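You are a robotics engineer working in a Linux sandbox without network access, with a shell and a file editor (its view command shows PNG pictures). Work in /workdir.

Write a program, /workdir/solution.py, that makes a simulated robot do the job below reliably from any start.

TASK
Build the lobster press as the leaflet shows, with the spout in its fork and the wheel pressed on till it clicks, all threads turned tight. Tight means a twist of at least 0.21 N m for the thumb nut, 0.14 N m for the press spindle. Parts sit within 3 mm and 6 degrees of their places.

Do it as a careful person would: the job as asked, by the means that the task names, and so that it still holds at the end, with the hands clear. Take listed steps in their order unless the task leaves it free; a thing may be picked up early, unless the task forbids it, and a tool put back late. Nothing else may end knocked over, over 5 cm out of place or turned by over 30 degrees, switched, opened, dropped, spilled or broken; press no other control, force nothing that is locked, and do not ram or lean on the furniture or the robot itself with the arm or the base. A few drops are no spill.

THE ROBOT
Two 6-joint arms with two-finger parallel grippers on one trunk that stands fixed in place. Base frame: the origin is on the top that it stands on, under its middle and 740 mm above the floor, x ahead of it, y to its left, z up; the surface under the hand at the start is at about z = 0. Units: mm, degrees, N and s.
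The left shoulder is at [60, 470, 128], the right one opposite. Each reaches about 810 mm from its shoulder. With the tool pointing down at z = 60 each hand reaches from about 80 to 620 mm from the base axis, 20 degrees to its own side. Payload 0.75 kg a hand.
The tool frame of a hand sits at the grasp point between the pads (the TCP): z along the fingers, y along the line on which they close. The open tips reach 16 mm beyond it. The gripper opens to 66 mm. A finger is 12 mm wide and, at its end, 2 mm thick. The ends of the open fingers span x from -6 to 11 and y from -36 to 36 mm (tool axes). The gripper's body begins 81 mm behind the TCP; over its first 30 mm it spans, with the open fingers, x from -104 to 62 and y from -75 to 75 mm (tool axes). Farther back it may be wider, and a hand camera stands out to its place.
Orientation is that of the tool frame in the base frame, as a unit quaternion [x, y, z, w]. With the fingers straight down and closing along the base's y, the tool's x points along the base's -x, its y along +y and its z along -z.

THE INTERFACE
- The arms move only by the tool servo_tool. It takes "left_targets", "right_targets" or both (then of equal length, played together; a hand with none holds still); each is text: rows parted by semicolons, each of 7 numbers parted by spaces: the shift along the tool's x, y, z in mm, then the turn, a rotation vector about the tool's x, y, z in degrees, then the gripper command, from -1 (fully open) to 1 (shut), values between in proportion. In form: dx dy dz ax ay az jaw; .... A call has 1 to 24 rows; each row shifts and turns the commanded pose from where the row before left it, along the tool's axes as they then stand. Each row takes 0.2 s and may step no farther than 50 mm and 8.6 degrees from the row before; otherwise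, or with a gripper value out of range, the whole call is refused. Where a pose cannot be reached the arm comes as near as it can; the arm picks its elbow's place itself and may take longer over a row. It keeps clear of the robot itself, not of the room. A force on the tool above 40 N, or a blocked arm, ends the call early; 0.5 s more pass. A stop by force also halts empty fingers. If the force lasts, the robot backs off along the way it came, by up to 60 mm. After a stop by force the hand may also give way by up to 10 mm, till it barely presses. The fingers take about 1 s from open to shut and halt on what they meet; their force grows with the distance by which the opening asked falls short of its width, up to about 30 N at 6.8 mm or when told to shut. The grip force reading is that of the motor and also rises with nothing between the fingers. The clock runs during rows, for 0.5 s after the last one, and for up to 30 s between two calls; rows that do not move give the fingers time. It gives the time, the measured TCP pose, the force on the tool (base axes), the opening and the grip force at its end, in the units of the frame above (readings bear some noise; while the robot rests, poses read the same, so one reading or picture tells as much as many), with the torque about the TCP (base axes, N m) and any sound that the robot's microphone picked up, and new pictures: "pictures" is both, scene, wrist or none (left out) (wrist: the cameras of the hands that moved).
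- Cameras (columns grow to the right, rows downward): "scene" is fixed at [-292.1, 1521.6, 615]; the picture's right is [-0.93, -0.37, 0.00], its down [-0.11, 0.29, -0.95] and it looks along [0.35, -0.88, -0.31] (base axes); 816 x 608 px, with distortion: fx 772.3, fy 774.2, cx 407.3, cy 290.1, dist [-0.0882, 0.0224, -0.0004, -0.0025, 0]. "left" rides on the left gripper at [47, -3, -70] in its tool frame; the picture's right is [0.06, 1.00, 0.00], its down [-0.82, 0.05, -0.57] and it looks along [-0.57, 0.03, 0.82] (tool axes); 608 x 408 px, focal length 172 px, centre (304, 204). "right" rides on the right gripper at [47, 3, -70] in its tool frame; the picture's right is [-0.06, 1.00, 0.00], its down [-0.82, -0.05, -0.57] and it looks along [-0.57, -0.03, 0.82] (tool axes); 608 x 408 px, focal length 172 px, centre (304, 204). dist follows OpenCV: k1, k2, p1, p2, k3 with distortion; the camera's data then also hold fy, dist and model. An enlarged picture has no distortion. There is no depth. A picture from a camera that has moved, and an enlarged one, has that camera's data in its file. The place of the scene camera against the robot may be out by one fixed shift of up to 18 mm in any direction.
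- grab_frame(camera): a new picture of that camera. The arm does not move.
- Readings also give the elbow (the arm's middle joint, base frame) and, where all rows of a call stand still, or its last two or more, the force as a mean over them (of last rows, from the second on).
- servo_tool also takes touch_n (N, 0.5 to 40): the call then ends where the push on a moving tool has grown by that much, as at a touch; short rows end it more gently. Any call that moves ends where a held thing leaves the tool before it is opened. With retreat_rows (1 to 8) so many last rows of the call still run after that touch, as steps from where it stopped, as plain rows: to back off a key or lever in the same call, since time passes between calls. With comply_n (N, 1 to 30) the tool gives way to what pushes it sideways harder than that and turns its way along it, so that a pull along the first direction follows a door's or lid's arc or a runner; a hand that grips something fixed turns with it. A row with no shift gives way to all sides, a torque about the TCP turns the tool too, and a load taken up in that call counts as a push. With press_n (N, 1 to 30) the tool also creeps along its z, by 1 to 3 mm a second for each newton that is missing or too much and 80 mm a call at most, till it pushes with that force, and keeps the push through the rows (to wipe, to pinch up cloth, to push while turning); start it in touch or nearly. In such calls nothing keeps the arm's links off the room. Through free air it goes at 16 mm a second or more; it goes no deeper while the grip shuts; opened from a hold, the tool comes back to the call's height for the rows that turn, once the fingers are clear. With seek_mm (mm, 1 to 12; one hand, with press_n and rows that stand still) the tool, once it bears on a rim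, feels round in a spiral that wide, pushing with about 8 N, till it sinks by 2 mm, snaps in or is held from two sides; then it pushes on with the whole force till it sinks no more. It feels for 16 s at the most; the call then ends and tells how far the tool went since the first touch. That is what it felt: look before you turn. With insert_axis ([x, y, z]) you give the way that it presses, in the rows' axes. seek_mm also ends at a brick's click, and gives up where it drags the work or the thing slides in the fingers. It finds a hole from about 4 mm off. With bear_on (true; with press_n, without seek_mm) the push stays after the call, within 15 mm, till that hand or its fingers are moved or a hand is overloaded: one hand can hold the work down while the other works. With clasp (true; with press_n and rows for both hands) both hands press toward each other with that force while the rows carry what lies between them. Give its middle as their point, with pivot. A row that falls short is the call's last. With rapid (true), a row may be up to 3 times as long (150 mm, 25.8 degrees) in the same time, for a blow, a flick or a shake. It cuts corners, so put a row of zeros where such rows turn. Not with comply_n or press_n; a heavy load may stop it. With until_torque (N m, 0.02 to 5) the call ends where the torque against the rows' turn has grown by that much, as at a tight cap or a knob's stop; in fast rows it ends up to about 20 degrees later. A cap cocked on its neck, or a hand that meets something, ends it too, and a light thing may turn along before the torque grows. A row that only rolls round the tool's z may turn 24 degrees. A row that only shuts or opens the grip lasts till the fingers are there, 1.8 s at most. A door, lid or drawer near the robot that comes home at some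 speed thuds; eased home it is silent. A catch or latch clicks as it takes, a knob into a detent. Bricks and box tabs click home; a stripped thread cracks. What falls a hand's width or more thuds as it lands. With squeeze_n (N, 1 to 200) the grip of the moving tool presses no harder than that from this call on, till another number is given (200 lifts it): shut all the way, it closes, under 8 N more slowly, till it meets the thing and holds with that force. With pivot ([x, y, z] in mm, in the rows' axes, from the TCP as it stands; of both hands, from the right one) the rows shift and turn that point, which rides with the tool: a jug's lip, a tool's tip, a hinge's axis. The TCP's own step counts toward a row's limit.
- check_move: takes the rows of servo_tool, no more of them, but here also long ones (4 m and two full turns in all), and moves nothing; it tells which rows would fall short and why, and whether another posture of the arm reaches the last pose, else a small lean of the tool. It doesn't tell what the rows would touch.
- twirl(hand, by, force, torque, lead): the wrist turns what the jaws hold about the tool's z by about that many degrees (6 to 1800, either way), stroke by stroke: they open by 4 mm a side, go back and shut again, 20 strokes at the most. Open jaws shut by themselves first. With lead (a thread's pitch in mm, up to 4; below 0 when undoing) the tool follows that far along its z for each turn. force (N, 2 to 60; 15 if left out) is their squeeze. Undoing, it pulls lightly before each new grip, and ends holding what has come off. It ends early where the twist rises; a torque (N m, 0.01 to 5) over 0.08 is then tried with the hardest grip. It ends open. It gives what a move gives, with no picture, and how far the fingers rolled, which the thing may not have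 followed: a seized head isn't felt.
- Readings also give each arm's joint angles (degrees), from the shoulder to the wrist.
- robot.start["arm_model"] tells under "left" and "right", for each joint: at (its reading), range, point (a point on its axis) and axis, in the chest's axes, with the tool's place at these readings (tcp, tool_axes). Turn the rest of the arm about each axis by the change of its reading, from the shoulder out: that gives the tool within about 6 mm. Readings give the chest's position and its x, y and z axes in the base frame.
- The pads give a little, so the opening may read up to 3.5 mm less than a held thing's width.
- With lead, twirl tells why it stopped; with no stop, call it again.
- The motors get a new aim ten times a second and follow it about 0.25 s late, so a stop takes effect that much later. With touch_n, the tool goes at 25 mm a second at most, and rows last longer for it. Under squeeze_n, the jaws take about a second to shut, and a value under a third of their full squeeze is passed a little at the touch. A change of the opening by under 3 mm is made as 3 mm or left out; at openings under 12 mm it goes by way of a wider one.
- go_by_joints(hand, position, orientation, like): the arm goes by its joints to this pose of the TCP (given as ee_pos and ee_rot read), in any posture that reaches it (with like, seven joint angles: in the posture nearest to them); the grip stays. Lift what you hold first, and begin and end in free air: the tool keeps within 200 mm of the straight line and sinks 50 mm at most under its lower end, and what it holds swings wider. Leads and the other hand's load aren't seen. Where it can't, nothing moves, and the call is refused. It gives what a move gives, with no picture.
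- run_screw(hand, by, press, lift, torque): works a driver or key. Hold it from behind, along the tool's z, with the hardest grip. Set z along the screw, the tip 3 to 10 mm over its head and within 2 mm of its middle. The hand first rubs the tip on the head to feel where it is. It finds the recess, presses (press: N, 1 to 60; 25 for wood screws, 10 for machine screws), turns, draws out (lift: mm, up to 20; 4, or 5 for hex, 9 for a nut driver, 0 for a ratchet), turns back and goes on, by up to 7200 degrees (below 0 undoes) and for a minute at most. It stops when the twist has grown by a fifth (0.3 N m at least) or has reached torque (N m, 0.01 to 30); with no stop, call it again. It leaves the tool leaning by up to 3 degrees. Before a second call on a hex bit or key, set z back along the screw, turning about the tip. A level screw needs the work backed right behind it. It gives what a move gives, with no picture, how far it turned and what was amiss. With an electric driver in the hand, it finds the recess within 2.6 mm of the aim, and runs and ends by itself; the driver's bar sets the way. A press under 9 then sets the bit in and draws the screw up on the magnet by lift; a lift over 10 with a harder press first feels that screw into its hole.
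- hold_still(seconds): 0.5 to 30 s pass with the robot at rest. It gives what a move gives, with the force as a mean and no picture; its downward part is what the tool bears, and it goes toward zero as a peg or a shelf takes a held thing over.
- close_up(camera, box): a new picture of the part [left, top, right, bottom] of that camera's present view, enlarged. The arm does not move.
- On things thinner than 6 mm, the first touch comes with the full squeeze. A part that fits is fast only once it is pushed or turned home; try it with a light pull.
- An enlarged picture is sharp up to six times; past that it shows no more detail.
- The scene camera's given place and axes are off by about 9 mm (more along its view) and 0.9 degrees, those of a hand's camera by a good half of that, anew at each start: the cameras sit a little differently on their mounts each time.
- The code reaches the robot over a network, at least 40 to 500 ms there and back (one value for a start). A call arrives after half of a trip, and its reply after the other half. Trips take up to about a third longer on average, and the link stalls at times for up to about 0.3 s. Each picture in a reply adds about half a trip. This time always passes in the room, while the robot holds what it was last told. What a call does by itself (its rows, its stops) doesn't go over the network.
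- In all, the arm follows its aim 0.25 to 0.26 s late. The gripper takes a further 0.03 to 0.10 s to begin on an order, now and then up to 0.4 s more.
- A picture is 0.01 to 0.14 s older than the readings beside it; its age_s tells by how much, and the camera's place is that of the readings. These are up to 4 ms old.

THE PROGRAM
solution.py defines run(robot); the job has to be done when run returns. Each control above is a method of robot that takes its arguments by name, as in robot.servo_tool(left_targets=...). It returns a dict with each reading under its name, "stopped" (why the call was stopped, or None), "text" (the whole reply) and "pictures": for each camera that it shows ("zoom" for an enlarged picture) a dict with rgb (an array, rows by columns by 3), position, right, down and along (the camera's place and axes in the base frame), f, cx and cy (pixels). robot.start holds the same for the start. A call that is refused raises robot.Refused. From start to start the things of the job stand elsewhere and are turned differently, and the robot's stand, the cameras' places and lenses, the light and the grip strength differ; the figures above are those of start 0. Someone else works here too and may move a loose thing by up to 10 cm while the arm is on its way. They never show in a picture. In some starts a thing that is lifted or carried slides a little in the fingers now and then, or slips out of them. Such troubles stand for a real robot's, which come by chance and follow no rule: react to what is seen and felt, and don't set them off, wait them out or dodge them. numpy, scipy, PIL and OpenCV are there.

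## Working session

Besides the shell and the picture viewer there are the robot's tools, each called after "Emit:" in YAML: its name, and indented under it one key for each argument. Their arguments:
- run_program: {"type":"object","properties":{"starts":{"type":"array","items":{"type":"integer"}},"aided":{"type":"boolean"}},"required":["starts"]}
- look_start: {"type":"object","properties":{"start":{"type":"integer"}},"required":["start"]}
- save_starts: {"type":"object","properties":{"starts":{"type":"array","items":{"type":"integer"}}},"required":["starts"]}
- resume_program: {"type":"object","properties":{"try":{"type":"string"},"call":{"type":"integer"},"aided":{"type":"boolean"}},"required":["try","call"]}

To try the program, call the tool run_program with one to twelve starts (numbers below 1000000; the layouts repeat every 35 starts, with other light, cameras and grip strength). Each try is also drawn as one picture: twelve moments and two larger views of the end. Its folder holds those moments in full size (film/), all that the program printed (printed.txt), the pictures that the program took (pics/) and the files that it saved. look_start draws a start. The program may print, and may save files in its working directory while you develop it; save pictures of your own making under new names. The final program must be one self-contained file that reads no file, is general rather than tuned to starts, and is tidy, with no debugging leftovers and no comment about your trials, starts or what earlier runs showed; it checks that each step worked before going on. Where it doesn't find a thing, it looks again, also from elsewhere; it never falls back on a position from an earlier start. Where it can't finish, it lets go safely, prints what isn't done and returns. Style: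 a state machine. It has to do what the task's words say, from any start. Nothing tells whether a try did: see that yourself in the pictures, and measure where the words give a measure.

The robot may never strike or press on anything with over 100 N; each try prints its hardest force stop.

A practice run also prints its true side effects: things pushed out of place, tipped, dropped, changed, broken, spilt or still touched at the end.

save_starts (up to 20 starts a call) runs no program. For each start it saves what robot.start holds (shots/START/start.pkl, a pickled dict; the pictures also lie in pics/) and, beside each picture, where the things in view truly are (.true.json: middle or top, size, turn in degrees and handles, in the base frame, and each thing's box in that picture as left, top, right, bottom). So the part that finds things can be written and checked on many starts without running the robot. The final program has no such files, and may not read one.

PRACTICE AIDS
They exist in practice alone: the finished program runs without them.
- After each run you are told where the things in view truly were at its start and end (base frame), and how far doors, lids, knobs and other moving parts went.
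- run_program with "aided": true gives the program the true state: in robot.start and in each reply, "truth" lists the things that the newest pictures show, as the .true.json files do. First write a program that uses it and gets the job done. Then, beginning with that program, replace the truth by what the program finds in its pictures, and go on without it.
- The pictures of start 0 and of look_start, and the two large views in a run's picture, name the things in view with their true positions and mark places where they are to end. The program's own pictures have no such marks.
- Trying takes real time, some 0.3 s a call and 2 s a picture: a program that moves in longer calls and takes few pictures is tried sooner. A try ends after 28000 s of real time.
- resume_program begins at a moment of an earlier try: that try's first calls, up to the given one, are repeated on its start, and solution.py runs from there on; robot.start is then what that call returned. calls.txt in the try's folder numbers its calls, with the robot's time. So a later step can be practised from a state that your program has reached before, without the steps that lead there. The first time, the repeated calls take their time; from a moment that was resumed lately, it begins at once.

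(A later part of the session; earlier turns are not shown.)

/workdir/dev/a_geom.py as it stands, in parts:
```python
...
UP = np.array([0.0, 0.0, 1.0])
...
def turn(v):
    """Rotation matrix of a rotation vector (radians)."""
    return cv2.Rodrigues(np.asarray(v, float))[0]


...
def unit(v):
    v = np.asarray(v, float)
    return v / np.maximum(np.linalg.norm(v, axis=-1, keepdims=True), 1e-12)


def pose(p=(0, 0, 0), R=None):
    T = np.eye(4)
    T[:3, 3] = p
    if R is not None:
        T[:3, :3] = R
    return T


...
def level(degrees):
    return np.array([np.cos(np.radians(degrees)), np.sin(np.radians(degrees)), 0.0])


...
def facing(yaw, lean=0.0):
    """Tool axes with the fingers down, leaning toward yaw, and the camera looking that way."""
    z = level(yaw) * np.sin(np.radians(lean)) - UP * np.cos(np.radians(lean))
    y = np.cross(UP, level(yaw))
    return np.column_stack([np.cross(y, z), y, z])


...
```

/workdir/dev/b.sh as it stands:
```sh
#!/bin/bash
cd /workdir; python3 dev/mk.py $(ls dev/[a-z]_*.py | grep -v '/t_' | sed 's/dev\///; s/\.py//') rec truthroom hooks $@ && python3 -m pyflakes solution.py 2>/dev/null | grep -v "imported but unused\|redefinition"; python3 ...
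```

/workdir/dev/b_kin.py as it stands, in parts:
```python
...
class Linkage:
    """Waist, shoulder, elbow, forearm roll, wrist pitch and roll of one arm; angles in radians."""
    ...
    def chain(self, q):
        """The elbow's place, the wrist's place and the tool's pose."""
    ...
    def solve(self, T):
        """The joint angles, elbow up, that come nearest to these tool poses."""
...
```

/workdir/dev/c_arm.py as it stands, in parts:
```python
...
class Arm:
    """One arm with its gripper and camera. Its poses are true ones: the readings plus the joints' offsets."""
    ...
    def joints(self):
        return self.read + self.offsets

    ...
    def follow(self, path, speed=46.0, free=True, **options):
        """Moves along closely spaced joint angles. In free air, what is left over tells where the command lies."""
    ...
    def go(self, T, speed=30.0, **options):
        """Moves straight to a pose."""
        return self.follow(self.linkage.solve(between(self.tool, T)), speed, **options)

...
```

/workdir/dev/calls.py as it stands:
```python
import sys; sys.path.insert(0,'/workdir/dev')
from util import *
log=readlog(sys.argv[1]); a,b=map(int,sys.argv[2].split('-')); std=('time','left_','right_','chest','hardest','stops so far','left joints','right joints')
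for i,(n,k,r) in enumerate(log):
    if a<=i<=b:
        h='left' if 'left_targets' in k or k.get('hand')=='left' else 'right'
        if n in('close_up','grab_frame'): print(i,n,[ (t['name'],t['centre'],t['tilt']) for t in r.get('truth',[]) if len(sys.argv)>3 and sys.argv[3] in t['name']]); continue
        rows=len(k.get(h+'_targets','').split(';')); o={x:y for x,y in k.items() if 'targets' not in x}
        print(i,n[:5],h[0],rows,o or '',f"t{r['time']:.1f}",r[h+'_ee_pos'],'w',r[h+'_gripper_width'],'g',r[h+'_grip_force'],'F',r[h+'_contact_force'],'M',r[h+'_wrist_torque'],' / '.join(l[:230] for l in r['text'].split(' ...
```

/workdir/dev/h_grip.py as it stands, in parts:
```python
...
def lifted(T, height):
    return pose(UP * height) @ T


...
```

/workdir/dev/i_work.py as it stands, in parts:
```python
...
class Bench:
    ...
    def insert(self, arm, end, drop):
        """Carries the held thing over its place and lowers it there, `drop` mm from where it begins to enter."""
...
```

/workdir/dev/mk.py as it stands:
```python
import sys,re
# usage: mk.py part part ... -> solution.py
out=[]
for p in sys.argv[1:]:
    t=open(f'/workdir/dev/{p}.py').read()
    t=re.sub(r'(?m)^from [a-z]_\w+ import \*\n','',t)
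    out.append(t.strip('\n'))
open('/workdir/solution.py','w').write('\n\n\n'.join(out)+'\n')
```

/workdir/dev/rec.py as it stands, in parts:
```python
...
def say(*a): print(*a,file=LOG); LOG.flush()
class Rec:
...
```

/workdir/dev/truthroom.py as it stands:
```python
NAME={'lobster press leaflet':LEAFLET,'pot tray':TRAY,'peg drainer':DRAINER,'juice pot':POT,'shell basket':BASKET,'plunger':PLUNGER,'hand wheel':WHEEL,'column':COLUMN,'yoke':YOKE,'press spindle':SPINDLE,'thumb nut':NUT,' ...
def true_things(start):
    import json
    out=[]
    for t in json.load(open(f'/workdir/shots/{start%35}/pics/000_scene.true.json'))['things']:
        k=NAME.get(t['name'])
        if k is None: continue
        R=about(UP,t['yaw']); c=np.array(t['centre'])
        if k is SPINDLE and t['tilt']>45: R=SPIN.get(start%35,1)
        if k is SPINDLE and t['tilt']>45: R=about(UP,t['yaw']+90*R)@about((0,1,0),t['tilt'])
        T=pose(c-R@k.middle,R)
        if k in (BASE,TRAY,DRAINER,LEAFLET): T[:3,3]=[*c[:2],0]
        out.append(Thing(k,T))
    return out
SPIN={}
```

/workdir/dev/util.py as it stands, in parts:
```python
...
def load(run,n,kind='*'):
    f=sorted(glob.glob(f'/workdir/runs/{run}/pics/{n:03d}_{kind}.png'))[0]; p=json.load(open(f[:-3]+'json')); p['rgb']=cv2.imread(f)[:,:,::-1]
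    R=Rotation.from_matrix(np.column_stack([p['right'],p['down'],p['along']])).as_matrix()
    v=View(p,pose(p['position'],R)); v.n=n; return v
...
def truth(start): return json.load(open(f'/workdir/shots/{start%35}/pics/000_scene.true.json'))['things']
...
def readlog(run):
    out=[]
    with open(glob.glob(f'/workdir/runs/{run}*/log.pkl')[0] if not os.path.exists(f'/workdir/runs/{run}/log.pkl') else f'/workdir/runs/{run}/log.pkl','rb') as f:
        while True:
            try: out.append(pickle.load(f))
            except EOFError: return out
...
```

View /workdir/v/a.png

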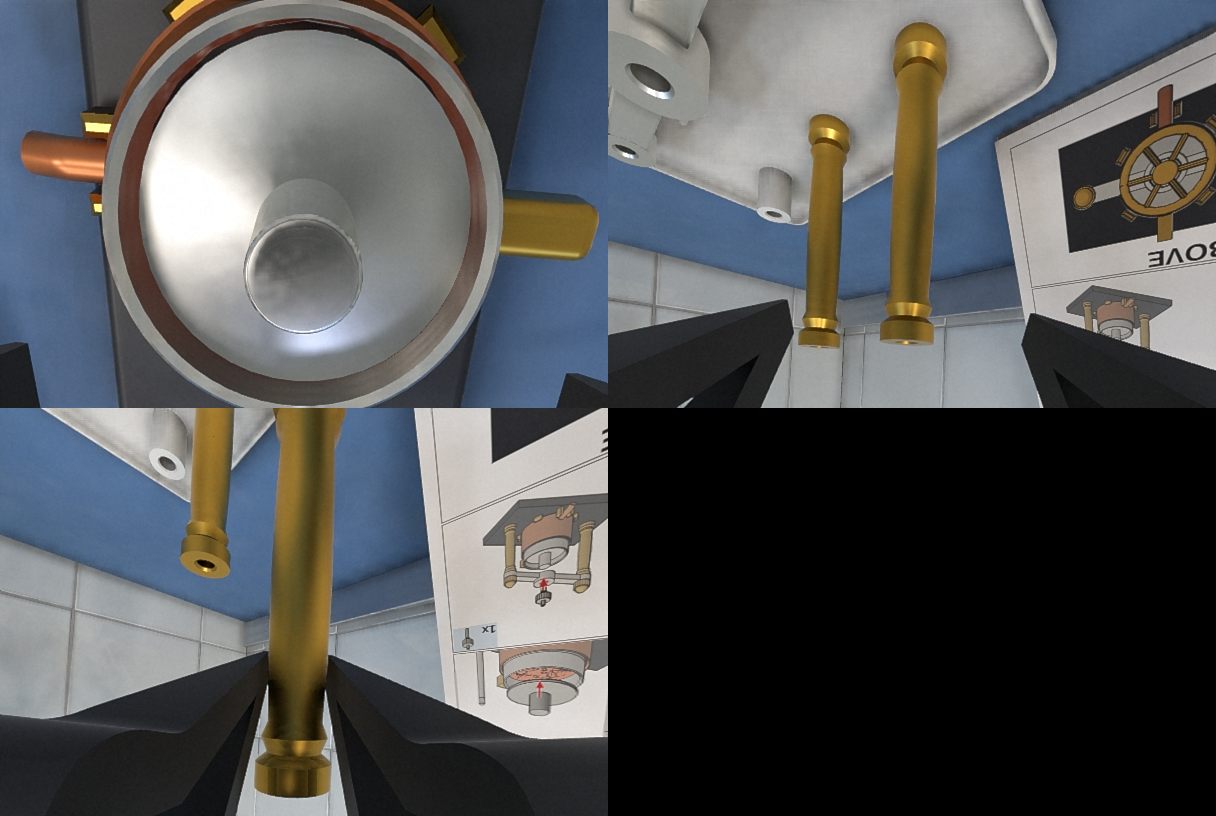

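```bash
cd /workdir && python3 - <<'E'
import sys; sys.path.insert(0,'/workdir/dev')
from util import *
def show(run,rng,h='left'):
    log=readlog(run); st=log[0][2]
    k=Linkage(st['arm_model'][h],np.array(st['chest position'])) if 'arm_model' in st else None
    for i in rng:
        n,kw,r=log[i]
        if h+'_targets' not in kw: continue
        rows=np.array([x.split() for x in kw[h+'_targets'].split(';')],float)
        print(i,len(rows),r['time'],r[h+'_ee_pos'],np.array(r[h+'_joint angles']),r[h+'_contact_force'],r[h+'_elbow'],(r['stopped'] or '')[:50])
        p=log[i-1][2]
        j=i-1
        while h+'_ee_pos' not in log[j][2]: j-=1
        p=log[j][2]
        T=pose(p[h+'_ee_pos'],Rotation.from_quat(p[h+'_ee_rot']).as_matrix())
        if r['stopped'] or i==rng[-4]:
            for v in rows[:10]:
                T=T@pose(v[:3],turn(np.radians(v[3:6]))); print('     ',T[:3,3],np.degrees(k.solve(T)*k.signs))
show('014_start19',range(1,13))
log=readlog('013_start19'); print(len(log))
show('013_start19',range(len(log)-5,len(log)))
E
```

```text
1 24 170.2 [414.4, -71.5, 167.0] [ 61.3  30.2   0.   73.4 -31.8  28.7  42.4] [0.1, 0.4, 1.4] [156.9, 292.9, 357.9] 
2 1 171.1 [415.5, -70.0, 145.1] [ 61.3  31.4   0.   75.5 -35.8  26.4  46.9] [-0.2, -0.5, 1.2] [160.0, 287.9, 353.2] 
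4 1 172.7 [415.8, -69.5, 143.6] [ 61.3  31.4   0.   75.8 -36.6  26.2  47.9] [0.5, -0.9, 1.5] [160.0, 287.9, 353.2] 
5 3 173.9 [441.9, -96.9, 120.4] [ 60.1  40.3   0.   64.8 -32.2  26.7  41.8] [-2.8, 4.7, -0.6] [180.1, 262.0, 318.0] 
6 1 175.7 [458.2, -114.8, 105.2] [ 59.5  46.9   0.   55.6 -28.8  28.5  37.9] [-3.6, 4.9, -0.2] [192.0, 245.8, 289.9] 
7 1 176.5 [458.3, -113.9, 103.5] [ 59.2  46.9   0.   55.5 -26.8  28.7  36.4] [-0.1, 0.8, -1.4] [193.1, 246.8, 289.0] 
8 1 177.7 [459.2, -114.0, 103.7] [ 59.1  46.9   0.   55.7 -26.7  28.1  36.1] [0.8, -0.1, 1.5] [194.0, 246.9, 290.1] 
9 10 180.3 [456.3, -116.7, 204.1] [ 59.1  46.7   0.   35.9 -15.   48.3  22.5] [-2.9, 4.6, -5.7] [192.9, 248.0, 290.9] 
      [ 459.77 -116.42  116.69] [ 59.01  46.51  54.17 -24.87  29.08  34.37]
      [ 459.47 -116.41  129.93] [ 59.01  45.84  52.83 -23.26  30.9   32.55]
      [ 459.19 -116.39  143.18] [ 59.    45.29  51.29 -21.79  32.82  30.86]
      [ 458.9  -116.37  156.44] [ 58.99  44.86  49.53 -20.45  34.86  29.28]
      [ 458.61 -116.34  169.7 ] [ 58.99  44.57  47.52 -19.22  37.01  27.81]
      [ 458.36 -116.31  182.97] [ 58.98  44.44  45.19 -18.09  39.32  26.41]
      [ 458.78 -117.55  179.96] [ 58.98  45.85  42.48 -17.05  41.81  25.08]
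      [ 458.67 -117.77  193.23] [ 58.98  46.16  39.35 -16.07  44.5   23.79]
      [ 458.55 -117.98  206.5 ] [ 58.97  46.79  35.62 -15.15  47.48  22.52]
      [ 458.47 -118.07  213.13] [ 58.97  47.27  33.45 -14.7   49.11  21.88]
12 19 182.5 [443.3, -94.8, 169.3] [ 59.1  44.7   0.   42.  -13.9  53.2  20.9] [-1.3, 3.8, -3.4] [190.0, 253.1, 300.0] stopped in row 5 (left hand): the force on the too
      [ 450.12 -107.1   222.87] [ 59.1   43.07  38.82 -14.77  49.01  22.28]
      [441.75 -93.44 253.03] [ 59.1   38.77  40.78 -14.21  51.27  21.46]
      [433.35 -79.82 283.19] [ 59.1   35.23  41.19 -13.56  54.3   20.43]
      [425.21 -66.66 320.07] [ 59.1   32.43  39.22 -12.88  58.08  19.28]
      [416.63 -52.84 350.15] [ 59.1   30.5   36.43 -12.21  62.67  18.  ]
      [413.81 -37.2  335.39] [57.13 29.   39.02 -6.89 66.3  10.36]
      [407.96 -22.64 324.09] [55.07 27.5  41.49 -0.97 69.71  1.9 ]
      [399.89  -8.46 315.39] [53.02 26.01 43.93  4.9  73.08 -6.49]
      [390.09   5.25 309.39] [ 50.99  24.54  46.35  10.69  76.42 -14.77]
      [379.05  18.46 306.13] [ 49.    23.09  48.73  16.38  79.7  -22.92]
122
117 1 176.2 [454.2, -112.0, 99.2] [  63.8   51.5    0.    48.2  -45.3   42.7 -118.1] [-0.8, -0.1, -1.9] [180.1, 226.0, 268.2] 
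118 1 177.4 [454.3, -111.9, 100.4] [  63.8   51.5    0.    47.9  -45.2   43.  -118.1] [-0.2, 1.2, 0.8] [180.1, 226.0, 268.2] 
      [ 454.2 -112.    99.2] [  63.77   51.59   47.97  -45.23   42.87 -118.11]
119 6 179.2 [453.0, -114.4, 157.6] [  63.8   51.4    0.    36.4  -36.7   52.4 -129.7] [-2.6, 6.9, -3.8] [180.1, 226.0, 268.2] 
121 24 181.6 [451.8, -80.2, 108.9] [  61.3   50.8    0.    41.   -28.    58.1 -114.2] [0.9, -1.5, -2.2] [190.1, 233.1, 271.9] stopped in row 6 (left hand): the arm was blocked;
      [ 449.47 -107.93  179.75] [  63.8    48.72   37.26  -35.77   53.88 -130.91]
      [448.89 -98.4  196.68] [  63.3    46.59   37.46  -33.79   55.99 -129.08]
      [449.84 -90.61 195.15] [  62.55   45.68   38.34  -31.47   57.14 -123.24]
      [450.32 -82.93 193.77] [  61.8    44.77   39.22  -29.16   58.3  -117.4 ]
      [450.32 -75.36 192.55] [  61.05   43.86   40.1   -26.83   59.45 -111.54]
      [449.86 -67.91 191.52] [  60.3    42.95   40.98  -24.5    60.62 -105.66]
      [448.95 -60.6  190.69] [ 59.55  42.04  41.86 -22.16  61.78 -99.78]
      [447.61 -53.41 190.08] [ 58.79  41.12  42.75 -19.82  62.95 -93.87]
      [445.85 -46.37 189.71] [ 58.03  40.2   43.64 -17.47  64.13 -87.95]
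      [443.68 -39.48 189.6 ] [ 57.27  39.28  44.53 -15.11  65.3  -82.01]
```

```bash
cd /workdir && python3 dev/calls.py 013_start19 31-107 | grep servo | cut -c1-150
```

```text
32 servo r 22  t78.5 [349.3, -446.0, 275.0] w 66.0 g 0.0 F [3.9, 0.0, 2.5] M [-0.03, -0.09, 0.01] 
33 servo l 15  t82.2 [251.0, 387.2, 125.6] w 66.0 g 0.0 F [2.2, -1.5, 1.3] M [0.03, 0.14, 0.02] 
35 servo l 1  t84.1 [250.8, 387.2, 125.5] w 23.6 g 0.0 F [0.9, -0.4, 0.3] M [0.01, 0.0, 0.03] 
36 servo l 2  t85.4 [251.5, 383.8, 79.3] w 23.6 g 0.1 F [-0.4, 0.5, 1.3] M [0.02, 0.07, -0.02] 
37 servo l 1  t86.2 [255.5, 382.6, 85.4] w 23.6 g 0.1 F [-0.5, -0.2, -2.1] M [-0.04, -0.11, 0.03] 
38 servo l 1  t87.1 [254.7, 383.3, 81.2] w 23.6 g 0.2 F [0.2, -0.5, 1.0] M [0.0, -0.05, 0.01] 
39 servo l 1 {'touch_n': 14} t88.8 [254.0, 383.3, 55.9] w 23.6 g 0.1 F [-0.5, 0.5, 1.2] M [0.06, 0.11, 0.0] 
40 servo l 1  t90.0 [254.0, 383.7, 55.1] w 3.1 g 33.2 F [-0.3, 0.0, 4.3] M [-0.02, -0.02, -0.01] 
41 servo l 3  t91.2 [253.6, 383.9, 81.8] w 3.1 g 33.6 F [0.0, 0.0, -6.3] M [-0.06, 0.04, 0.01] 
43 servo l 17  t95.8 [371.7, 133.8, 119.9] w 3.1 g 32.7 F [0.2, -0.1, -1.6] M [0.22, 0.09, -0.02] 
46 servo l 1  t97.4 [371.6, 133.8, 90.8] w 3.1 g 33.3 F [0.4, -0.9, -2.5] M [0.21, 0.06, 0.04] 
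47 servo l 1  t98.3 [373.4, 131.8, 91.5] w 3.1 g 33.2 F [-3.8, 3.3, -3.8] M [0.1, -0.04, 0.03] 
48 servo l 1  t99.1 [371.7, 132.2, 90.0] w 3.1 g 33.1 F [2.6, -2.1, -3.4] M [0.12, -0.05, -0.01] 
49 servo l 1  t99.9 [373.0, 132.0, 93.3] w 3.1 g 33.1 F [-0.7, 2.1, -5.0] M [0.04, -0.02, 0.0] 
50 servo l 1  t100.7 [371.2, 132.4, 89.9] w 3.1 g 32.9 F [2.1, -1.7, -1.7] M [0.28, 0.07, -0.04] 
51 servo l 1  t101.5 [372.3, 132.7, 90.7] w 3.1 g 33.5 F [-1.9, 2.8, -4.4] M [0.05, -0.07, -0.02] 
52 servo l 3 {'touch_n': 9.0} t103.7 [372.5, 132.7, 72.2] w 3.1 g 33.1 F [-0.7, 0.0, -1.5] M [0.07, -0.15, -0.01] stopped in row 3 (left hand): the fo
54 servo l 1  t104.9 [371.7, 132.4, 72.3] w 24.0 g 0.1 F [-1.9, 0.4, -0.1] M [-0.06, -0.09, -0.02] 
55 servo l 5  t106.5 [373.3, 132.6, 139.2] w 24.0 g 0.0 F [0.6, -0.9, -2.0] M [-0.1, -0.06, -0.02] 
56 servo l 1  t107.9 [373.5, 132.3, 142.8] w 66.0 g 0.1 F [-0.6, -0.2, -1.5] M [-0.07, -0.09, -0.01] 
58 servo l 5  t110.1 [263.1, 240.8, 154.7] w 66.0 g 0.1 F [2.6, -2.6, 0.5] M [0.1, 0.09, 0.05] 
60 servo l 1  t111.9 [262.8, 241.6, 154.4] w 24.1 g 0.0 F [1.6, 0.0, -0.2] M [-0.09, 0.01, -0.02] 
61 servo l 3  t113.1 [266.0, 240.3, 108.2] w 24.1 g 0.1 F [-0.4, -1.6, 2.3] M [0.09, 0.04, 0.0] 
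62 servo l 1  t114.0 [267.9, 239.0, 108.8] w 24.1 g 0.1 F [-1.9, 1.9, -0.1] M [-0.1, -0.01, -0.01] 
63 servo l 1 {'touch_n': 14} t115.8 [267.3, 238.4, 83.7] w 24.3 g 0.9 F [-0.6, 0.0, 7.2] M [0.17, 0.13, -0.03] 
64 servo l 1  t116.7 [267.4, 238.1, 83.7] w 24.5 g 1.3 F [-1.0, 0.5, 15.0] M [0.33, 0.14, 0.0] 
65 servo l 1  t117.5 [267.6, 238.1, 83.7] w 24.5 g 0.9 F [-2.4, 1.1, 15.8] M [0.28, 0.23, 0.01] 
66 servo l 1  t118.3 [268.0, 237.9, 83.6] w 24.7 g 1.6 F [-4.2, 1.9, 20.0] M [0.38, 0.27, 0.13] 
67 servo l 1  t119.5 [269.3, 238.1, 83.6] w 3.1 g 33.0 F [-1.2, 0.3, 17.1] M [0.29, 0.22, -0.04] 
68 servo l 3  t120.7 [269.5, 239.0, 102.3] w 3.1 g 33.5 F [-0.3, -0.5, -5.8] M [-0.21, -0.07, 0.03] 
70 servo l 11  t124.0 [337.0, 71.4, 201.4] w 3.1 g 32.8 F [-3.3, 4.4, -4.6] M [-0.1, 0.01, 0.01] 
73 servo l 2  t126.0 [338.4, 71.1, 163.7] w 3.1 g 32.8 F [5.0, -6.4, -1.6] M [0.04, 0.18, 0.01] 
74 servo l 1  t126.8 [337.8, 70.2, 167.7] w 3.1 g 33.1 F [2.7, -3.9, -2.9] M [-0.05, 0.09, 0.02] 
75 servo l 1  t127.6 [337.2, 70.4, 169.3] w 3.1 g 32.8 F [0.3, -0.8, -5.1] M [-0.13, 0.05, 0.0] 
76 servo l 7 {'touch_n': 9.0} t131.6 [337.7, 71.2, 107.2] w 3.1 g 33.0 F [1.2, -0.2, -1.6] M [0.05, 0.19, 0.02] 
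78 servo l 1  t132.8 [338.2, 71.3, 106.9] w 24.0 g 0.0 F [1.2, -0.1, 1.5] M [0.09, 0.07, 0.01] 
79 servo l 5  t134.4 [336.0, 72.7, 180.0] w 24.0 g 0.1 F [1.0, 0.1, -2.4] M [-0.12, -0.11, 0.0] 
80 servo l 1  t135.6 [336.0, 72.5, 180.8] w 66.0 g 0.2 F [1.1, -1.1, -2.0] M [-0.09, 0.0, -0.01] 
82 servo l 12  t139.0 [412.5, 397.6, 110.5] w 66.0 g 0.1 F [0.5, 0.1, 1.3] M [0.05, 0.09, -0.04] 
84 servo l 1  t140.3 [421.4, 392.9, 110.9] w 66.0 g 0.1 F [-2.9, 1.5, -1.2] M [-0.06, -0.15, -0.02] 
86 servo l 1  t141.9 [422.2, 393.1, 111.1] w 40.0 g 0.1 F [-3.0, 1.4, -1.2] M [-0.08, -0.11, 0.01] 
87 servo l 2  t142.9 [421.6, 394.1, 69.0] w 40.0 g 0.0 F [0.6, 1.0, 1.3] M [-0.02, 0.11, 0.07] 
88 servo l 1 {'touch_n': 14} t144.7 [421.8, 393.4, 41.0] w 40.0 g 0.0 F [1.2, -0.2, 0.8] M [0.03, 0.12, -0.03] 
89 servo l 1  t145.4 [421.7, 393.4, 40.7] w 40.0 g 0.0 F [1.0, 0.7, 2.2] M [0.04, 0.03, 0.01] 
90 servo l 1  t146.3 [421.3, 394.3, 40.6] w 40.0 g 0.1 F [-1.3, -0.5, -1.2] M [-0.02, -0.13, 0.04] 
91 servo l 1  t147.5 [420.8, 395.0, 40.6] w 21.1 g 33.6 F [-1.5, 0.7, 0.2] M [0.04, -0.11, -0.02] 
92 servo l 3  t148.7 [421.1, 394.8, 64.1] w 21.1 g 33.0 F [0.1, -0.1, -3.9] M [-0.02, -0.12, -0.02] 
94 servo l 14  t152.6 [370.8, 88.0, 176.1] w 21.1 g 32.6 F [-3.1, 4.9, -4.5] M [-0.11, -0.02, -0.01] 
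97 servo l 1  t154.3 [370.9, 88.0, 147.7] w 21.1 g 33.6 F [-0.8, -1.0, 0.0] M [0.09, 0.07, 0.0] 
98 servo l 1  t155.1 [370.2, 87.4, 146.2] w 21.1 g 33.0 F [-2.8, 3.8, -2.6] M [-0.04, -0.1, -0.04] 
99 servo l 1  t155.9 [370.6, 86.5, 149.4] w 21.1 g 32.8 F [-2.3, 2.5, -3.9] M [-0.03, -0.01, -0.01] 
100 servo l 1  t156.7 [370.6, 87.3, 147.3] w 21.1 g 33.3 F [0.7, -0.8, -1.3] M [-0.08, 0.02, 0.02] 
101 servo l 4 {'touch_n': 9.0} t158.9 [370.5, 87.2, 125.6] w 21.1 g 32.8 F [-1.3, 3.8, -2.5] M [-0.2, -0.09, -0.02] stopped in row 4 (left hand): the 
102 servo l 1 {'touch_n': 9.0} t160.3 [371.1, 86.3, 125.6] w 21.1 g 32.7 F [0.0, 0.4, 0.9] M [-0.25, -0.09, 0.03] stopped in row 1 (left hand): the fo
104 servo l 1  t161.5 [369.6, 87.8, 126.6] w 40.1 g 0.0 F [-3.9, 3.9, -0.5] M [-0.06, -0.08, -0.01] 
105 servo l 5  t163.1 [369.7, 86.6, 195.3] w 40.1 g 0.1 F [-4.2, 4.1, -1.3] M [-0.11, -0.04, 0.01] 
106 servo l 1  t164.1 [369.6, 86.1, 195.7] w 66.0 g 0.1 F [-0.3, 0.8, 0.1] M [0.07, -0.03, -0.03] 
```

```bash
cd /workdir
cat > dev/e8.py <<'E'
def run(robot):
    robot=Rec(robot); L=Arm(robot,'left'); k=L.linkage
    L.jaw=1.0 if L.width<30 else -1.0
    L.go(lifted(L.tool,120 if L.width<30 else 0))
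    for r,lean in [(400,0),(460,0),(500,0),(530,0),(560,0),(585,0),(500,55),(530,55),(560,55),(585,55),(590,75)]:
        if L.width<30 and lean>0: lean=30
        w=k.shoulder+level(40)*r+UP*(np.sqrt(598**2-r*r) if r>560 else 200); R=facing(40,lean); T=pose(w+R[:,2]*k.hand,R); q=k.solve(T)
        s=L.follow(np.linspace(L.joints,q,40),30); q0=L.joints.copy(); F0=L.force
        s2=L.follow(np.linspace(q0,q0-np.radians([0,8,0,0,0,0]),10),30); q1=L.joints.copy(); F1=L.force
        say(r,lean,np.degrees(q),np.degrees(q0-q),np.degrees(q1-q0),F0,F1,(s or '')[:60],(s2 or '')[:60])
E
dev/b.sh e8
```

```text
(no output)
```

Emit:
run_program:
  starts: [19]

```text
start 19: the program ran to its end; ended at 40 s after 23 calls; force stops 0; side effects: none; picture: runs/015_start19/film.png
truly, at the start (base frame, mm): press base middle [370.0, 83.0, 92.0], turned 169.0 degrees; juice pot middle [295.0, 391.0, 35.0], turned -90.0 degrees; shell basket middle [263.0, 274.0, 46.0], turned -90.0 degrees; plunger middle [421.0, 396.0, 25.0], turned -90.0 degrees; column middle [453.0, -125.0, 72.0], turned -90.0 degrees; column middle [453.0, -200.0, 72.0], turned -90.0 degrees; yoke middle [368.0, -200.0, 25.0], turned -90.0 degrees; thumb nut middle [282.0, -190.0, 18.0], turned 0.0 degrees; thumb nut middle [299.0, -339.0, 14.0], turned 74.0 degrees; press spindle middle [396.0, -65.0, 17.0], turned 74.0 degrees; hand wheel middle [401.0, 278.0, 19.0], turned -90.0 degrees; peg drainer middle [363.0, -200.0, 17.0], turned -90.0 degrees; pot tray middle [333.0, 336.0, 8.0], turned -90.0 degrees; lobster press leaflet middle [621.0, 85.0, 133.0], turned -91.0 degrees
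truly, at the end (base frame, mm): press base middle [370.0, 83.0, 92.0], turned 169.0 degrees; juice pot middle [295.0, 391.0, 35.0], turned -90.0 degrees; shell basket middle [263.0, 274.0, 46.0], turned -90.0 degrees; plunger middle [421.0, 396.0, 25.0], turned -90.0 degrees; column middle [453.0, -125.0, 72.0], turned -90.0 degrees; column middle [453.0, -200.0, 72.0], turned -90.0 degrees; yoke middle [368.0, -200.0, 25.0], turned -90.0 degrees; thumb nut middle [282.0, -190.0, 18.0], turned 0.0 degrees; thumb nut middle [299.0, -339.0, 14.0], turned 74.0 degrees; press spindle middle [396.0, -65.0, 17.0], turned 74.0 degrees; hand wheel middle [401.0, 278.0, 19.0], turned -90.0 degrees; peg drainer middle [363.0, -200.0, 17.0], turned -90.0 degrees; lobster press leaflet middle [621.0, 85.0, 133.0], turned -91.0 degrees
```

Emit:
resume_program:
  try: "013_start19"
  call: 41

```text
start 19: the program crashed; ended at 91 s after 0 calls; force stops 0; side effects: lp pot is still touched; picture: runs/016_start19/film.png
truly, at the start (base frame, mm): press base middle [370.0, 83.0, 92.0], turned 169.0 degrees; juice pot middle [295.0, 391.0, 35.0], turned -90.0 degrees; shell basket middle [263.0, 274.0, 46.0], turned -90.0 degrees; plunger middle [421.0, 396.0, 25.0], turned -90.0 degrees; column middle [453.0, -125.0, 72.0], turned -90.0 degrees; column middle [453.0, -200.0, 72.0], turned -90.0 degrees; yoke middle [368.0, -200.0, 25.0], turned -90.0 degrees; thumb nut middle [282.0, -190.0, 18.0], turned 0.0 degrees; thumb nut middle [299.0, -339.0, 14.0], turned 74.0 degrees; press spindle middle [396.0, -65.0, 17.0], turned 74.0 degrees; hand wheel middle [401.0, 278.0, 19.0], turned -90.0 degrees; peg drainer middle [363.0, -200.0, 17.0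], turned -90.0 degrees; pot tray middle [333.0, 336.0, 8.0], turned -90.0 degrees; lobster press leaflet middle [621.0, 85.0, 133.0], turned -91.0 degrees
truly, at the end (base frame, mm): press base middle [370.0, 83.0, 92.0], turned 169.0 degrees; juice pot middle [294.0, 391.0, 61.0], turned -91.0 degrees; shell basket middle [263.0, 274.0, 46.0], turned -90.0 degrees; plunger middle [421.0, 396.0, 25.0], turned -90.0 degrees; column middle [453.0, -125.0, 72.0], turned -90.0 degrees; column middle [453.0, -200.0, 72.0], turned -90.0 degrees; yoke middle [368.0, -200.0, 25.0], turned -90.0 degrees; thumb nut middle [282.0, -190.0, 18.0], turned 0.0 degrees; thumb nut middle [299.0, -339.0, 14.0], turned 74.0 degrees; press spindle middle [396.0, -65.0, 17.0], turned 74.0 degrees; hand wheel middle [401.0, 278.0, 19.0], turned -90.0 degrees; pot tray middle [333.0, 336.0, 8.0], turned -90.0 degrees; napkin middle [310.0, 641.0, 16.0], its own corners [[349.0, 653.0, 1.0], [399.0, 598.0, 15.0], [298.0, 469.0, 1.0], [214.0, 746.0, 1.0]], 37% lying open; peg drainer middle [363.0, -200.0, 17.0], turned -90.0 degrees
Traceback (most recent call last):
  File "solution.py", line 1550, in run
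    robot=Rec(robot); L=Arm(robot,'left'); k=L.linkage
                        ~~~^^^^^^^^^^^^^^
  File "solution.py", line 572, in __init__
    self.lens = {key: robot.start["pictures"][name][key] for key in ("f", "cx", "cy")}
                      ~~~~~~~~~~~~~~~~~~~~~~~^^^^^^
KeyError: 'left'
```

```bash
cd /workdir && cat runs/015_start19/dev.txt; sed -i "s|robot=Rec(robot); L=Arm|robot=Rec(robot); robot.start=dict(robot.start,pictures=pickle.load(open('/workdir/shots/19/start.pkl','rb'))['pictures']); L=Arm|" dev/e8.py && python3 - <<'E'
import sys; sys.path.insert(0,'/workdir/dev')
from util import *
s=readlog('016_start19')[0][2]; print(s.keys()); print(s['arm_model']['left']['at'], s['left_joint angles'])
E
sed -i "s|L.jaw=1.0 if|L.aim=L.read; L.jaw=1.0 if|" dev/e8.py; dev/b.sh e8
```

```text
400 0 [40.   10.28 96.09  0.   73.63 -0.  ] [ 0.39  0.58  0.73 -1.22 -0.13  0.77] [ 0.01 -7.7   0.15 -0.27 -0.07  0.03] [3.1 2.5 1.1] [ 2.2  1.9 -0.2]  
460 0 [40.   21.53 79.47  0.   79.01  0.  ] [ 0.01  0.12 -0.09 -0.19  0.15 -0.19] [-0.01 -7.42 -0.06  0.01  0.05 -0.11] [-3.6 -2.9 -1.3] [ 1.5  0.7 -2.4]  
500 0 [40.   29.98 65.78  0.   84.24 -0.  ] [ 0.01 -0.39  0.02  0.17 -0.17  0.73] [ 0.04 -7.39 -0.19 -0.01  0.24 -0.42] [-3.7 -3.6 -1.3] [ 0.4  1.2 -2.8]  
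530 0 [40.   37.53 52.79  0.   89.68 -0.  ] [ 0.03  0.04 -0.78 -0.2   0.22 -0.21] [ 0.   -7.89  0.01  0.11  0.13  0.14] [-5.  -3.4 -1.4] [3.6 2.5 0.6]  
560 0 [40.   48.17 33.35  0.   98.48 -0.  ] [ 0.08  0.37 -0.96  0.29  0.38  0.36] [-0.01 -8.03  0.52 -0.37 -0.18 -0.15] [-6.2 -5.  -1.1] [4.1 3.8 0.5]  
585 0 [40.   57.63 29.75  0.   92.61 -0.  ] [-0.11 -0.44 -0.46  0.19 -0.26 -0.48] [-0.01 -6.87 -0.48  0.07  0.74  0.04] [1.6 1.1 1.3] [ 0.1 -0.5 -1.8]  
500 55 [40.   29.98 65.78  0.   29.24 -0.  ] [ 0.09  0.12 -0.29 -0.69  0.66  0.78] [ 0.07 -8.83  1.    0.31 -0.78 -0.33] [6.1 5.1 0.7] [4.2 3.5 2. ]  
530 55 [40.   37.53 52.79  0.   34.68 -0.  ] [ 0.   -0.01 -0.16  0.39  0.01 -0.59] [ 0.01 -7.64  0.04 -0.31  0.19  0.49] [-4.6 -3.2 -3.1] [ 2.2  2.1 -1.5]  
560 55 [40.   48.17 33.35 -0.   43.48 -0.  ] [-0.   -0.2  -0.19 -0.31  0.18  0.25] [ 0.01 -7.34 -0.92  0.27  0.63 -0.25] [-6.  -4.5 -1.1] [ 3.1  2.6 -0.4]  
585 55 [40.   57.63 29.75  0.   37.61 -0.  ] [-0.02 -0.43 -0.08 -0.05 -0.21  0.18] [ 0.   -6.63 -0.81  0.09  0.42 -0.04] [-3.9 -3.9  0.5] [ 2.2  1.  -2.6]  
590 75 [40.   60.22 29.75  0.   15.03 -0.  ] [-0.04 -0.26 -0.05 -0.77  0.31  0.43] [ 0.05 -8.28  1.5  -0.71 -0.7   0.75] [-1.1 -1.4  0.3] [ 2.4  1.5 -2. ]  
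dict_keys(['stopped', 'text', 'time', 'left_ee_pos', 'left_ee_rot', 'left_contact_force', 'left_wrist_torque', 'left_gripper_width', 'left_grip_force', 'left_joint angles', 'left_elbow', 'right_ee_pos', 'right_ee_rot', 'right_contact_force', 'right_wrist_torque', 'right_gripper_width', 'right_grip_force', 'right_joint angles', 'right_elbow', "left joints allow a turn about the tool's z of", 'chest position', 'chest axes', 'arm_model', 'pictures', 'real', 'tag'])
[51.36, 13.05, 0.0, 74.28, 0.01, 93.57, 51.06] [23.5, -18.7, 0.0, 138.7, 0.6, 62.4, 131.8]
```

Emit:
resume_program:
  try: "013_start19"
  call: 41

```text
start 19: the program ran to its end; ended at 128 s after 23 calls; force stops 0; side effects: lp pot is still touched; picture: runs/017_start19/film.png
truly, at the start (base frame, mm): press base middle [370.0, 83.0, 92.0], turned 169.0 degrees; juice pot middle [295.0, 391.0, 35.0], turned -90.0 degrees; shell basket middle [263.0, 274.0, 46.0], turned -90.0 degrees; plunger middle [421.0, 396.0, 25.0], turned -90.0 degrees; column middle [453.0, -125.0, 72.0], turned -90.0 degrees; column middle [453.0, -200.0, 72.0], turned -90.0 degrees; yoke middle [368.0, -200.0, 25.0], turned -90.0 degrees; thumb nut middle [282.0, -190.0, 18.0], turned 0.0 degrees; thumb nut middle [299.0, -339.0, 14.0], turned 74.0 degrees; press spindle middle [396.0, -65.0, 17.0], turned 74.0 degrees; hand wheel middle [401.0, 278.0, 19.0], turned -90.0 degrees; peg drainer middle [363.0, -200.0, 17.0], turned -90.0 degrees; pot tray middle [333.0, 336.0, 8.0], turned -90.0 degrees; lobster press leaflet middle [621.0, 85.0, 133.0], turned -91.0 degrees
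truly, at the end (base frame, mm): press base middle [370.0, 83.0, 92.0], turned 169.0 degrees; juice pot middle [619.0, 892.0, 46.0], turned -160.0 degrees; shell basket middle [263.0, 274.0, 46.0], turned -90.0 degrees; plunger middle [421.0, 396.0, 25.0], turned -90.0 degrees; column middle [453.0, -125.0, 72.0], turned -90.0 degrees; column middle [453.0, -200.0, 72.0], turned -90.0 degrees; yoke middle [368.0, -200.0, 25.0], turned -90.0 degrees; thumb nut middle [282.0, -190.0, 18.0], turned 0.0 degrees; thumb nut middle [299.0, -339.0, 14.0], turned 74.0 degrees; press spindle middle [396.0, -65.0, 17.0], turned 74.0 degrees; hand wheel middle [401.0, 278.0, 19.0], turned -90.0 degrees; blue tape gun middle [257.0, 911.0, 29.0], turned 7.0 degrees; peg drainer middle [363.0, -200.0, 17.0], turned -90.0 degrees; napkin middle [310.0, 641.0, 16.0], its own corners [[349.0, 653.0, 1.0], [399.0, 598.0, 15.0], [298.0, 469.0, 1.0], [214.0, 746.0, 1.0]], 37% lying open
```

```bash
cd /workdir && cat runs/017_start19/dev.txt
```

```text
400 0 [40.   10.28 96.09  0.   73.63 -0.  ] [-0.31  1.   -0.   -0.68  0.22  0.27] [ 0.02 -7.79  0.11 -0.22  0.06  0.31] [-2.2 -2.  -4. ] [ 2.2  1.7 -4.4]  
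460 0 [40.   21.53 79.47  0.   79.01  0.  ] [-0.03 -0.44  0.48 -0.05 -0.14 -0.37] [ 0.04 -7.08 -0.35 -0.14  0.64  0.19] [-3.6 -2.8 -4.1] [ 1.   0.3 -5.1]  
500 0 [40.   29.98 65.78  0.   84.24 -0.  ] [ 0.25 -0.11 -0.71  0.04 -0.04  0.52] [-0.   -7.18 -0.16 -0.15  0.31 -0.12] [-5.3 -4.1 -4.5] [ 0.   0.9 -6.3]  
530 0 [40.   37.53 52.79  0.   89.68 -0.  ] [ 0.02 -0.21 -0.67  0.18  0.33 -0.37] [-0.02 -7.81  0.38 -0.17 -0.07  0.16] [-5.7 -4.  -4.9] [ 2.   2.5 -4.5]  
560 0 [40.   48.17 33.35  0.   98.48 -0.  ] [ 0.05 -0.25 -0.66 -0.06  0.08  0.16] [-0.   -6.94 -0.83  0.04  0.54 -0.11] [-6.4 -5.  -4.5] [ 8.1  5.3 -0.2]  
585 0 [40.   57.63 29.75  0.   92.61 -0.  ] [-0.08 -0.62 -0.35  0.08 -0.15 -0.32] [-0.02 -5.91 -1.81  0.03  1.36  0.02] [-1.3 -2.1 -1.7] [ 3.2  2.2 -5.3]  
500 30 [40.   29.98 65.78  0.   54.24 -0.  ] [ 0.03  0.13  0.71 -0.28 -0.32  0.98] [ 0.09 -8.4   0.31  0.07 -0.11  0.08] [ 5.4  3.7 -2.1] [ 4.7  5.2 -3. ]  
530 30 [40.   37.53 52.79  0.   59.68 -0.  ] [ 0.15 -0.36 -0.28 -0.04  0.27  0.18] [ 0.   -7.09 -0.43  0.09  0.34 -0.18] [-6.1 -5.  -4.9] [ 3.5  3.2 -3.8]  
560 30 [40.   48.17 33.35 -0.   68.48 -0.  ] [ 0.    0.16 -1.15 -0.31  0.27  0.01] [-0.02 -8.11  1.1   0.28 -0.66 -0.03] [-6.1 -6.  -4. ] [ 4.5  4.3 -1.6]  
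   # 21 STOP stopped in row 5 (left hand): the arm was blocked; the commanded pose is now the measured one
585 30 [40.   57.63 29.75  0.   62.61 -0.  ] [-0.01  0.55 -2.19  0.11  1.13  0.1 ] [-0.03 -0.19  0.83  0.3  -0.24 -0.06] [-6.3 -6.1 -4. ] [-4.9 -4.6 -3.8]  stopped in row 5 (left hand): the arm was blocked; the comma
   # 23 STOP stopped in row 5 (left hand): the arm was blocked; the commanded pose is now the measured one
590 30 [40.   60.22 29.75 -0.   60.03 -0.  ] [ 0.25 -0.61  0.05  0.05 -0.9  -0.73] [-0.07 -0.15  0.07 -0.02  0.18  0.31] [0.4 1.3 6.1] [-2.8 -2.  -0.4]  stopped in row 5 (left hand): the arm was blocked; the comma
```

```bash
cd /workdir && python3 - <<'E'
import sys; sys.path.insert(0,'/workdir/dev')
from util import *
st=readlog('015_start19')[0][2]; k=Linkage(st['arm_model']['left'],np.array(st['chest position']))
def tq(qd,m,off=0):
    q=np.radians(qd); e,w,T=k.chain(q); u=level(qd[0]); r=lambda p:(p-k.shoulder)@u/1000
    up=0.79*(0.268*np.sin(q[1])+0.02*np.cos(q[1])); f=unit(w-e)
    arm=up+0.322*r(e+106*f)+0.415*r(e+251*f)+0.115*r(w+47*T[:3,2])+0.65*r(w+110*T[:3,2])
    simple=(1.05*r(e)+1.0*r(w)+0.39*r(T[:3,3]))
    return np.array([arm*9.81,m*9.81*(r(T[:3,3])+off),9.81*(arm+m*(r(T[:3,3])+off)),simple*9.81,r(e),r(w),r(T[:3,3])])
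print('empty ok',tq([40,60.2,29.75,0,15,0],0))
print('pot ok  ',tq([40,48.2,33.35,0,68.5,0],.36))
print('pot slow',tq([40,57.,29.4,0,92.6,0],.36))
print('pot fail',tq([40,58.2,27.6,0,63.7,0],.36))
for n,q in [('col fail',[-59.1,46.7,35.9,15,48.3,0]),('col marg',[-59.1,44.7,42,13.9,53.2,0]),('col fail',[-63.8,51.4,36.4,36.7,52.4,0]),('col marg',[-61.3,50.8,41,28,58.1,0])]: print(n,tq(q,.26,.01))
E
```

```text
empty ok [10.49  0.   10.49 11.77  0.29  0.59  0.78]
pot ok   [ 9.48  2.33 11.81 10.73  0.26  0.56  0.66]
pot slow [ 9.63  2.07 11.7  10.9   0.28  0.58  0.59]
pot fail [10.05  2.43 12.47 11.32  0.29  0.59  0.69]
col fail [ 9.58  1.83 11.41 10.84  0.26  0.56  0.71]
col marg [ 9.39  1.76 11.15 10.64  0.25  0.55  0.68]
col fail [ 9.81  1.81 11.61 11.07  0.27  0.57  0.7 ]
col marg [ 9.67  1.74 11.41 10.94  0.27  0.57  0.67]
```

```bash
cd /workdir && cat dev/t_plan.py && python3 - <<'E'
import sys; sys.path.insert(0,'/workdir/dev')
from util import *
import json
known={'lobster press leaflet','pot tray','peg drainer','juice pot','shell basket','plunger','hand wheel','column','yoke','press spindle','thumb nut','press base'}
for s in range(35):
    seen={}
    for f in glob.glob(f'/workdir/shots/{s}/pics/*.true.json'):
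        for t in json.load(open(f))['things']:
            if t['name'] not in known and abs(t['centre'][1])<640 and t['centre'][0]>0: seen[t['name']]=(t['centre'],t['size'])
    T={t['name']:t for t in truth(s)}
    g=lambda n:(*T[n]['centre'][:2],T[n]['yaw']) if n in T else None
    print(s,g('press base'),g('peg drainer'),g('pot tray'),seen)
E
```

```text
import sys,time; sys.path.insert(0,'/workdir/dev')
from util import *
from h_grip import *
exec(open('/workdir/dev/truthroom.py').read())
class Rb: pass
STEPS=[(POT,(0,0,20),12,25),(BASKET,(0,0,23),59,25),(PLUNGER,(0,0,86),21,25),(COLUMN,(85,0,20),164,70),(COLUMN,(-85,0,20),164,70),(YOKE,(0,0,155),29,25),(NUT,(85,0,178),6,25),(NUT,(-85,0,178),6,25),(SPINDLE,(0,0,141),36,40),(WHEEL,(0,0,197),13,25)]
for s in map(int,sys.argv[1:]):
    rb=Rb(); rb.start=pickle.load(open(f'/workdir/shots/{s}/start.pkl','rb')); arms=[Arm(rb,n) for n in('left','right')]; room=Room(arms)
    for a,g in zip(arms,(1,-1)): a.read=a.linkage.solve(pose((330,g*450,280),facing(0)))
    th=true_things(s); room.things+=th; B=[t for t in th if t.kind is BASE][0]; done=[]; out=[]; t0=time.time()
    for k,p,drop,lift in STEPS:
        seat=B.T@pose(p); opts=[(pl.cost,pl,t) for t in th if t.kind is k and t not in done for pl in plans(room,t,t.T,lift,[seat],drop)]
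        if opts:
            c,pl,t=min(opts,key=lambda o:o[0]); z=(pl.end@pl.grip)[:3,:3]; out.append(f"{k.name[:3]} {pl.arm.name[0]} {c:.1f} l{angle(z[:,2],-UP)*-np.sign(z[2,0]-1e-6):.0f}")
        else: t=[t for t in th if t.kind is k and t not in done][0]; out.append(f'{k.name[:3]} NONE')
        t.T=seat; done.append(t)
    print(s,f'{time.time()-t0:.0f}s',' | '.join(out),flush=True)
0 (272.0, 55.0, 161.0) (363.0, -200.0, -90.0) (351.0, 327.0, -91.0) {}
1 (254.0, 79.0, -26.0) (358.0, -180.0, -93.0) (363.0, 340.0, -90.0) {}
2 (355.0, 94.0, -166.0) (363.0, -200.0, -90.0) (361.0, 334.0, -89.0) {}
3 (346.0, 79.0, -99.0) (356.0, -208.0, -92.0) (363.0, 340.0, -90.0) {}
4 (249.0, 70.0, -110.0) (356.0, -204.0, -92.0) (363.0, 340.0, -90.0) {}
5 (308.0, 120.0, -1.0) (368.0, -194.0, -89.0) (363.0, 340.0, -90.0) {}
6 (285.0, 77.0, -93.0) (363.0, -200.0, -90.0) (363.0, 340.0, -90.0) {}
7 (273.0, 43.0, -179.0) (363.0, -200.0, -90.0) (341.0, 282.0, -80.0) {}
8 (248.0, 65.0, -96.0) (363.0, -207.0, -90.0) (341.0, 327.0, -89.0) {}
9 (356.0, 52.0, 171.0) (368.0, -196.0, -87.0) (341.0, 315.0, -90.0) {}
10 (266.0, 97.0, -12.0) (363.0, -200.0, -90.0) (357.0, 339.0, -86.0) {}
11 (333.0, 65.0, -137.0) (362.0, -202.0, -89.0) (363.0, 340.0, -90.0) {}
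12 (264.0, 85.0, -157.0) (360.0, -177.0, -91.0) (352.0, 335.0, -88.0) {'smoker tray': ([243.0, -275.0, -183.0], [270.0, 340.0, 13.0]), 'smoker lid': ([158.0, -275.0, -166.0], [230.0, 150.0, 40.0])}
13 (357.0, 52.0, -26.0) (363.0, -200.0, -90.0) (356.0, 316.0, -84.0) {}
14 (288.0, 79.0, -88.0) (363.0, -200.0, -90.0) (363.0, 340.0, -90.0) {}
15 (301.0, 87.0, 19.0) (357.0, -193.0, -91.0) (363.0, 340.0, -90.0) {}
16 (367.0, 55.0, -162.0) (373.0, -198.0, -91.0) (363.0, 336.0, -88.0) {}
17 (361.0, 64.0, -154.0) (363.0, -200.0, -90.0) (354.0, 326.0, -86.0) {}
18 (340.0, 80.0, -17.0) (363.0, -200.0, -90.0) (350.0, 339.0, -87.0) {}
19 (370.0, 83.0, 169.0) (363.0, -200.0, -90.0) (333.0, 336.0, -90.0) {}
20 (336.0, 70.0, 28.0) (359.0, -204.0, -91.0) (351.0, 337.0, -89.0) {}
21 (368.0, 37.0, -170.0) (367.0, -193.0, -89.0) (362.0, 338.0, -89.0) {}
22 (361.0, 54.0, 24.0) (367.0, -207.0, -89.0) (363.0, 337.0, -86.0) {}
23 (272.0, 77.0, 36.0) (363.0, -200.0, -90.0) (335.0, 344.0, -91.0) {}
24 (240.0, 67.0, -160.0) (357.0, -187.0, -90.0) (351.0, 338.0, -93.0) {}
25 (340.0, 69.0, -179.0) (363.0, -200.0, -90.0) (342.0, 306.0, -98.0) {}
26 (342.0, 60.0, 168.0) (369.0, -181.0, -88.0) (342.0, 319.0, -87.0) {}
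27 (295.0, 56.0, -93.0) (360.0, -205.0, -90.0) (346.0, 326.0, -84.0) {}
28 (346.0, 58.0, -10.0) (365.0, -183.0, -89.0) (348.0, 329.0, -85.0) {}
29 (240.0, 74.0, -41.0) (363.0, -200.0, -90.0) (363.0, 340.0, -90.0) {}
30 (270.0, 48.0, -161.0) (382.0, -206.0, -1.0) (363.0, 340.0, -90.0) {}
31 (320.0, 32.0, 2.0) (361.0, -200.0, -87.0) (363.0, 340.0, -90.0) {}
32 (324.0, 66.0, 155.0) (363.0, -200.0, -90.0) (357.0, 334.0, -86.0) {}
33 (247.0, 68.0, 18.0) (363.0, -200.0, -90.0) (363.0, 340.0, -90.0) {}
34 (235.0, 63.0, 28.0) (363.0, -200.0, -90.0) (357.0, 342.0, -90.0) {}
```

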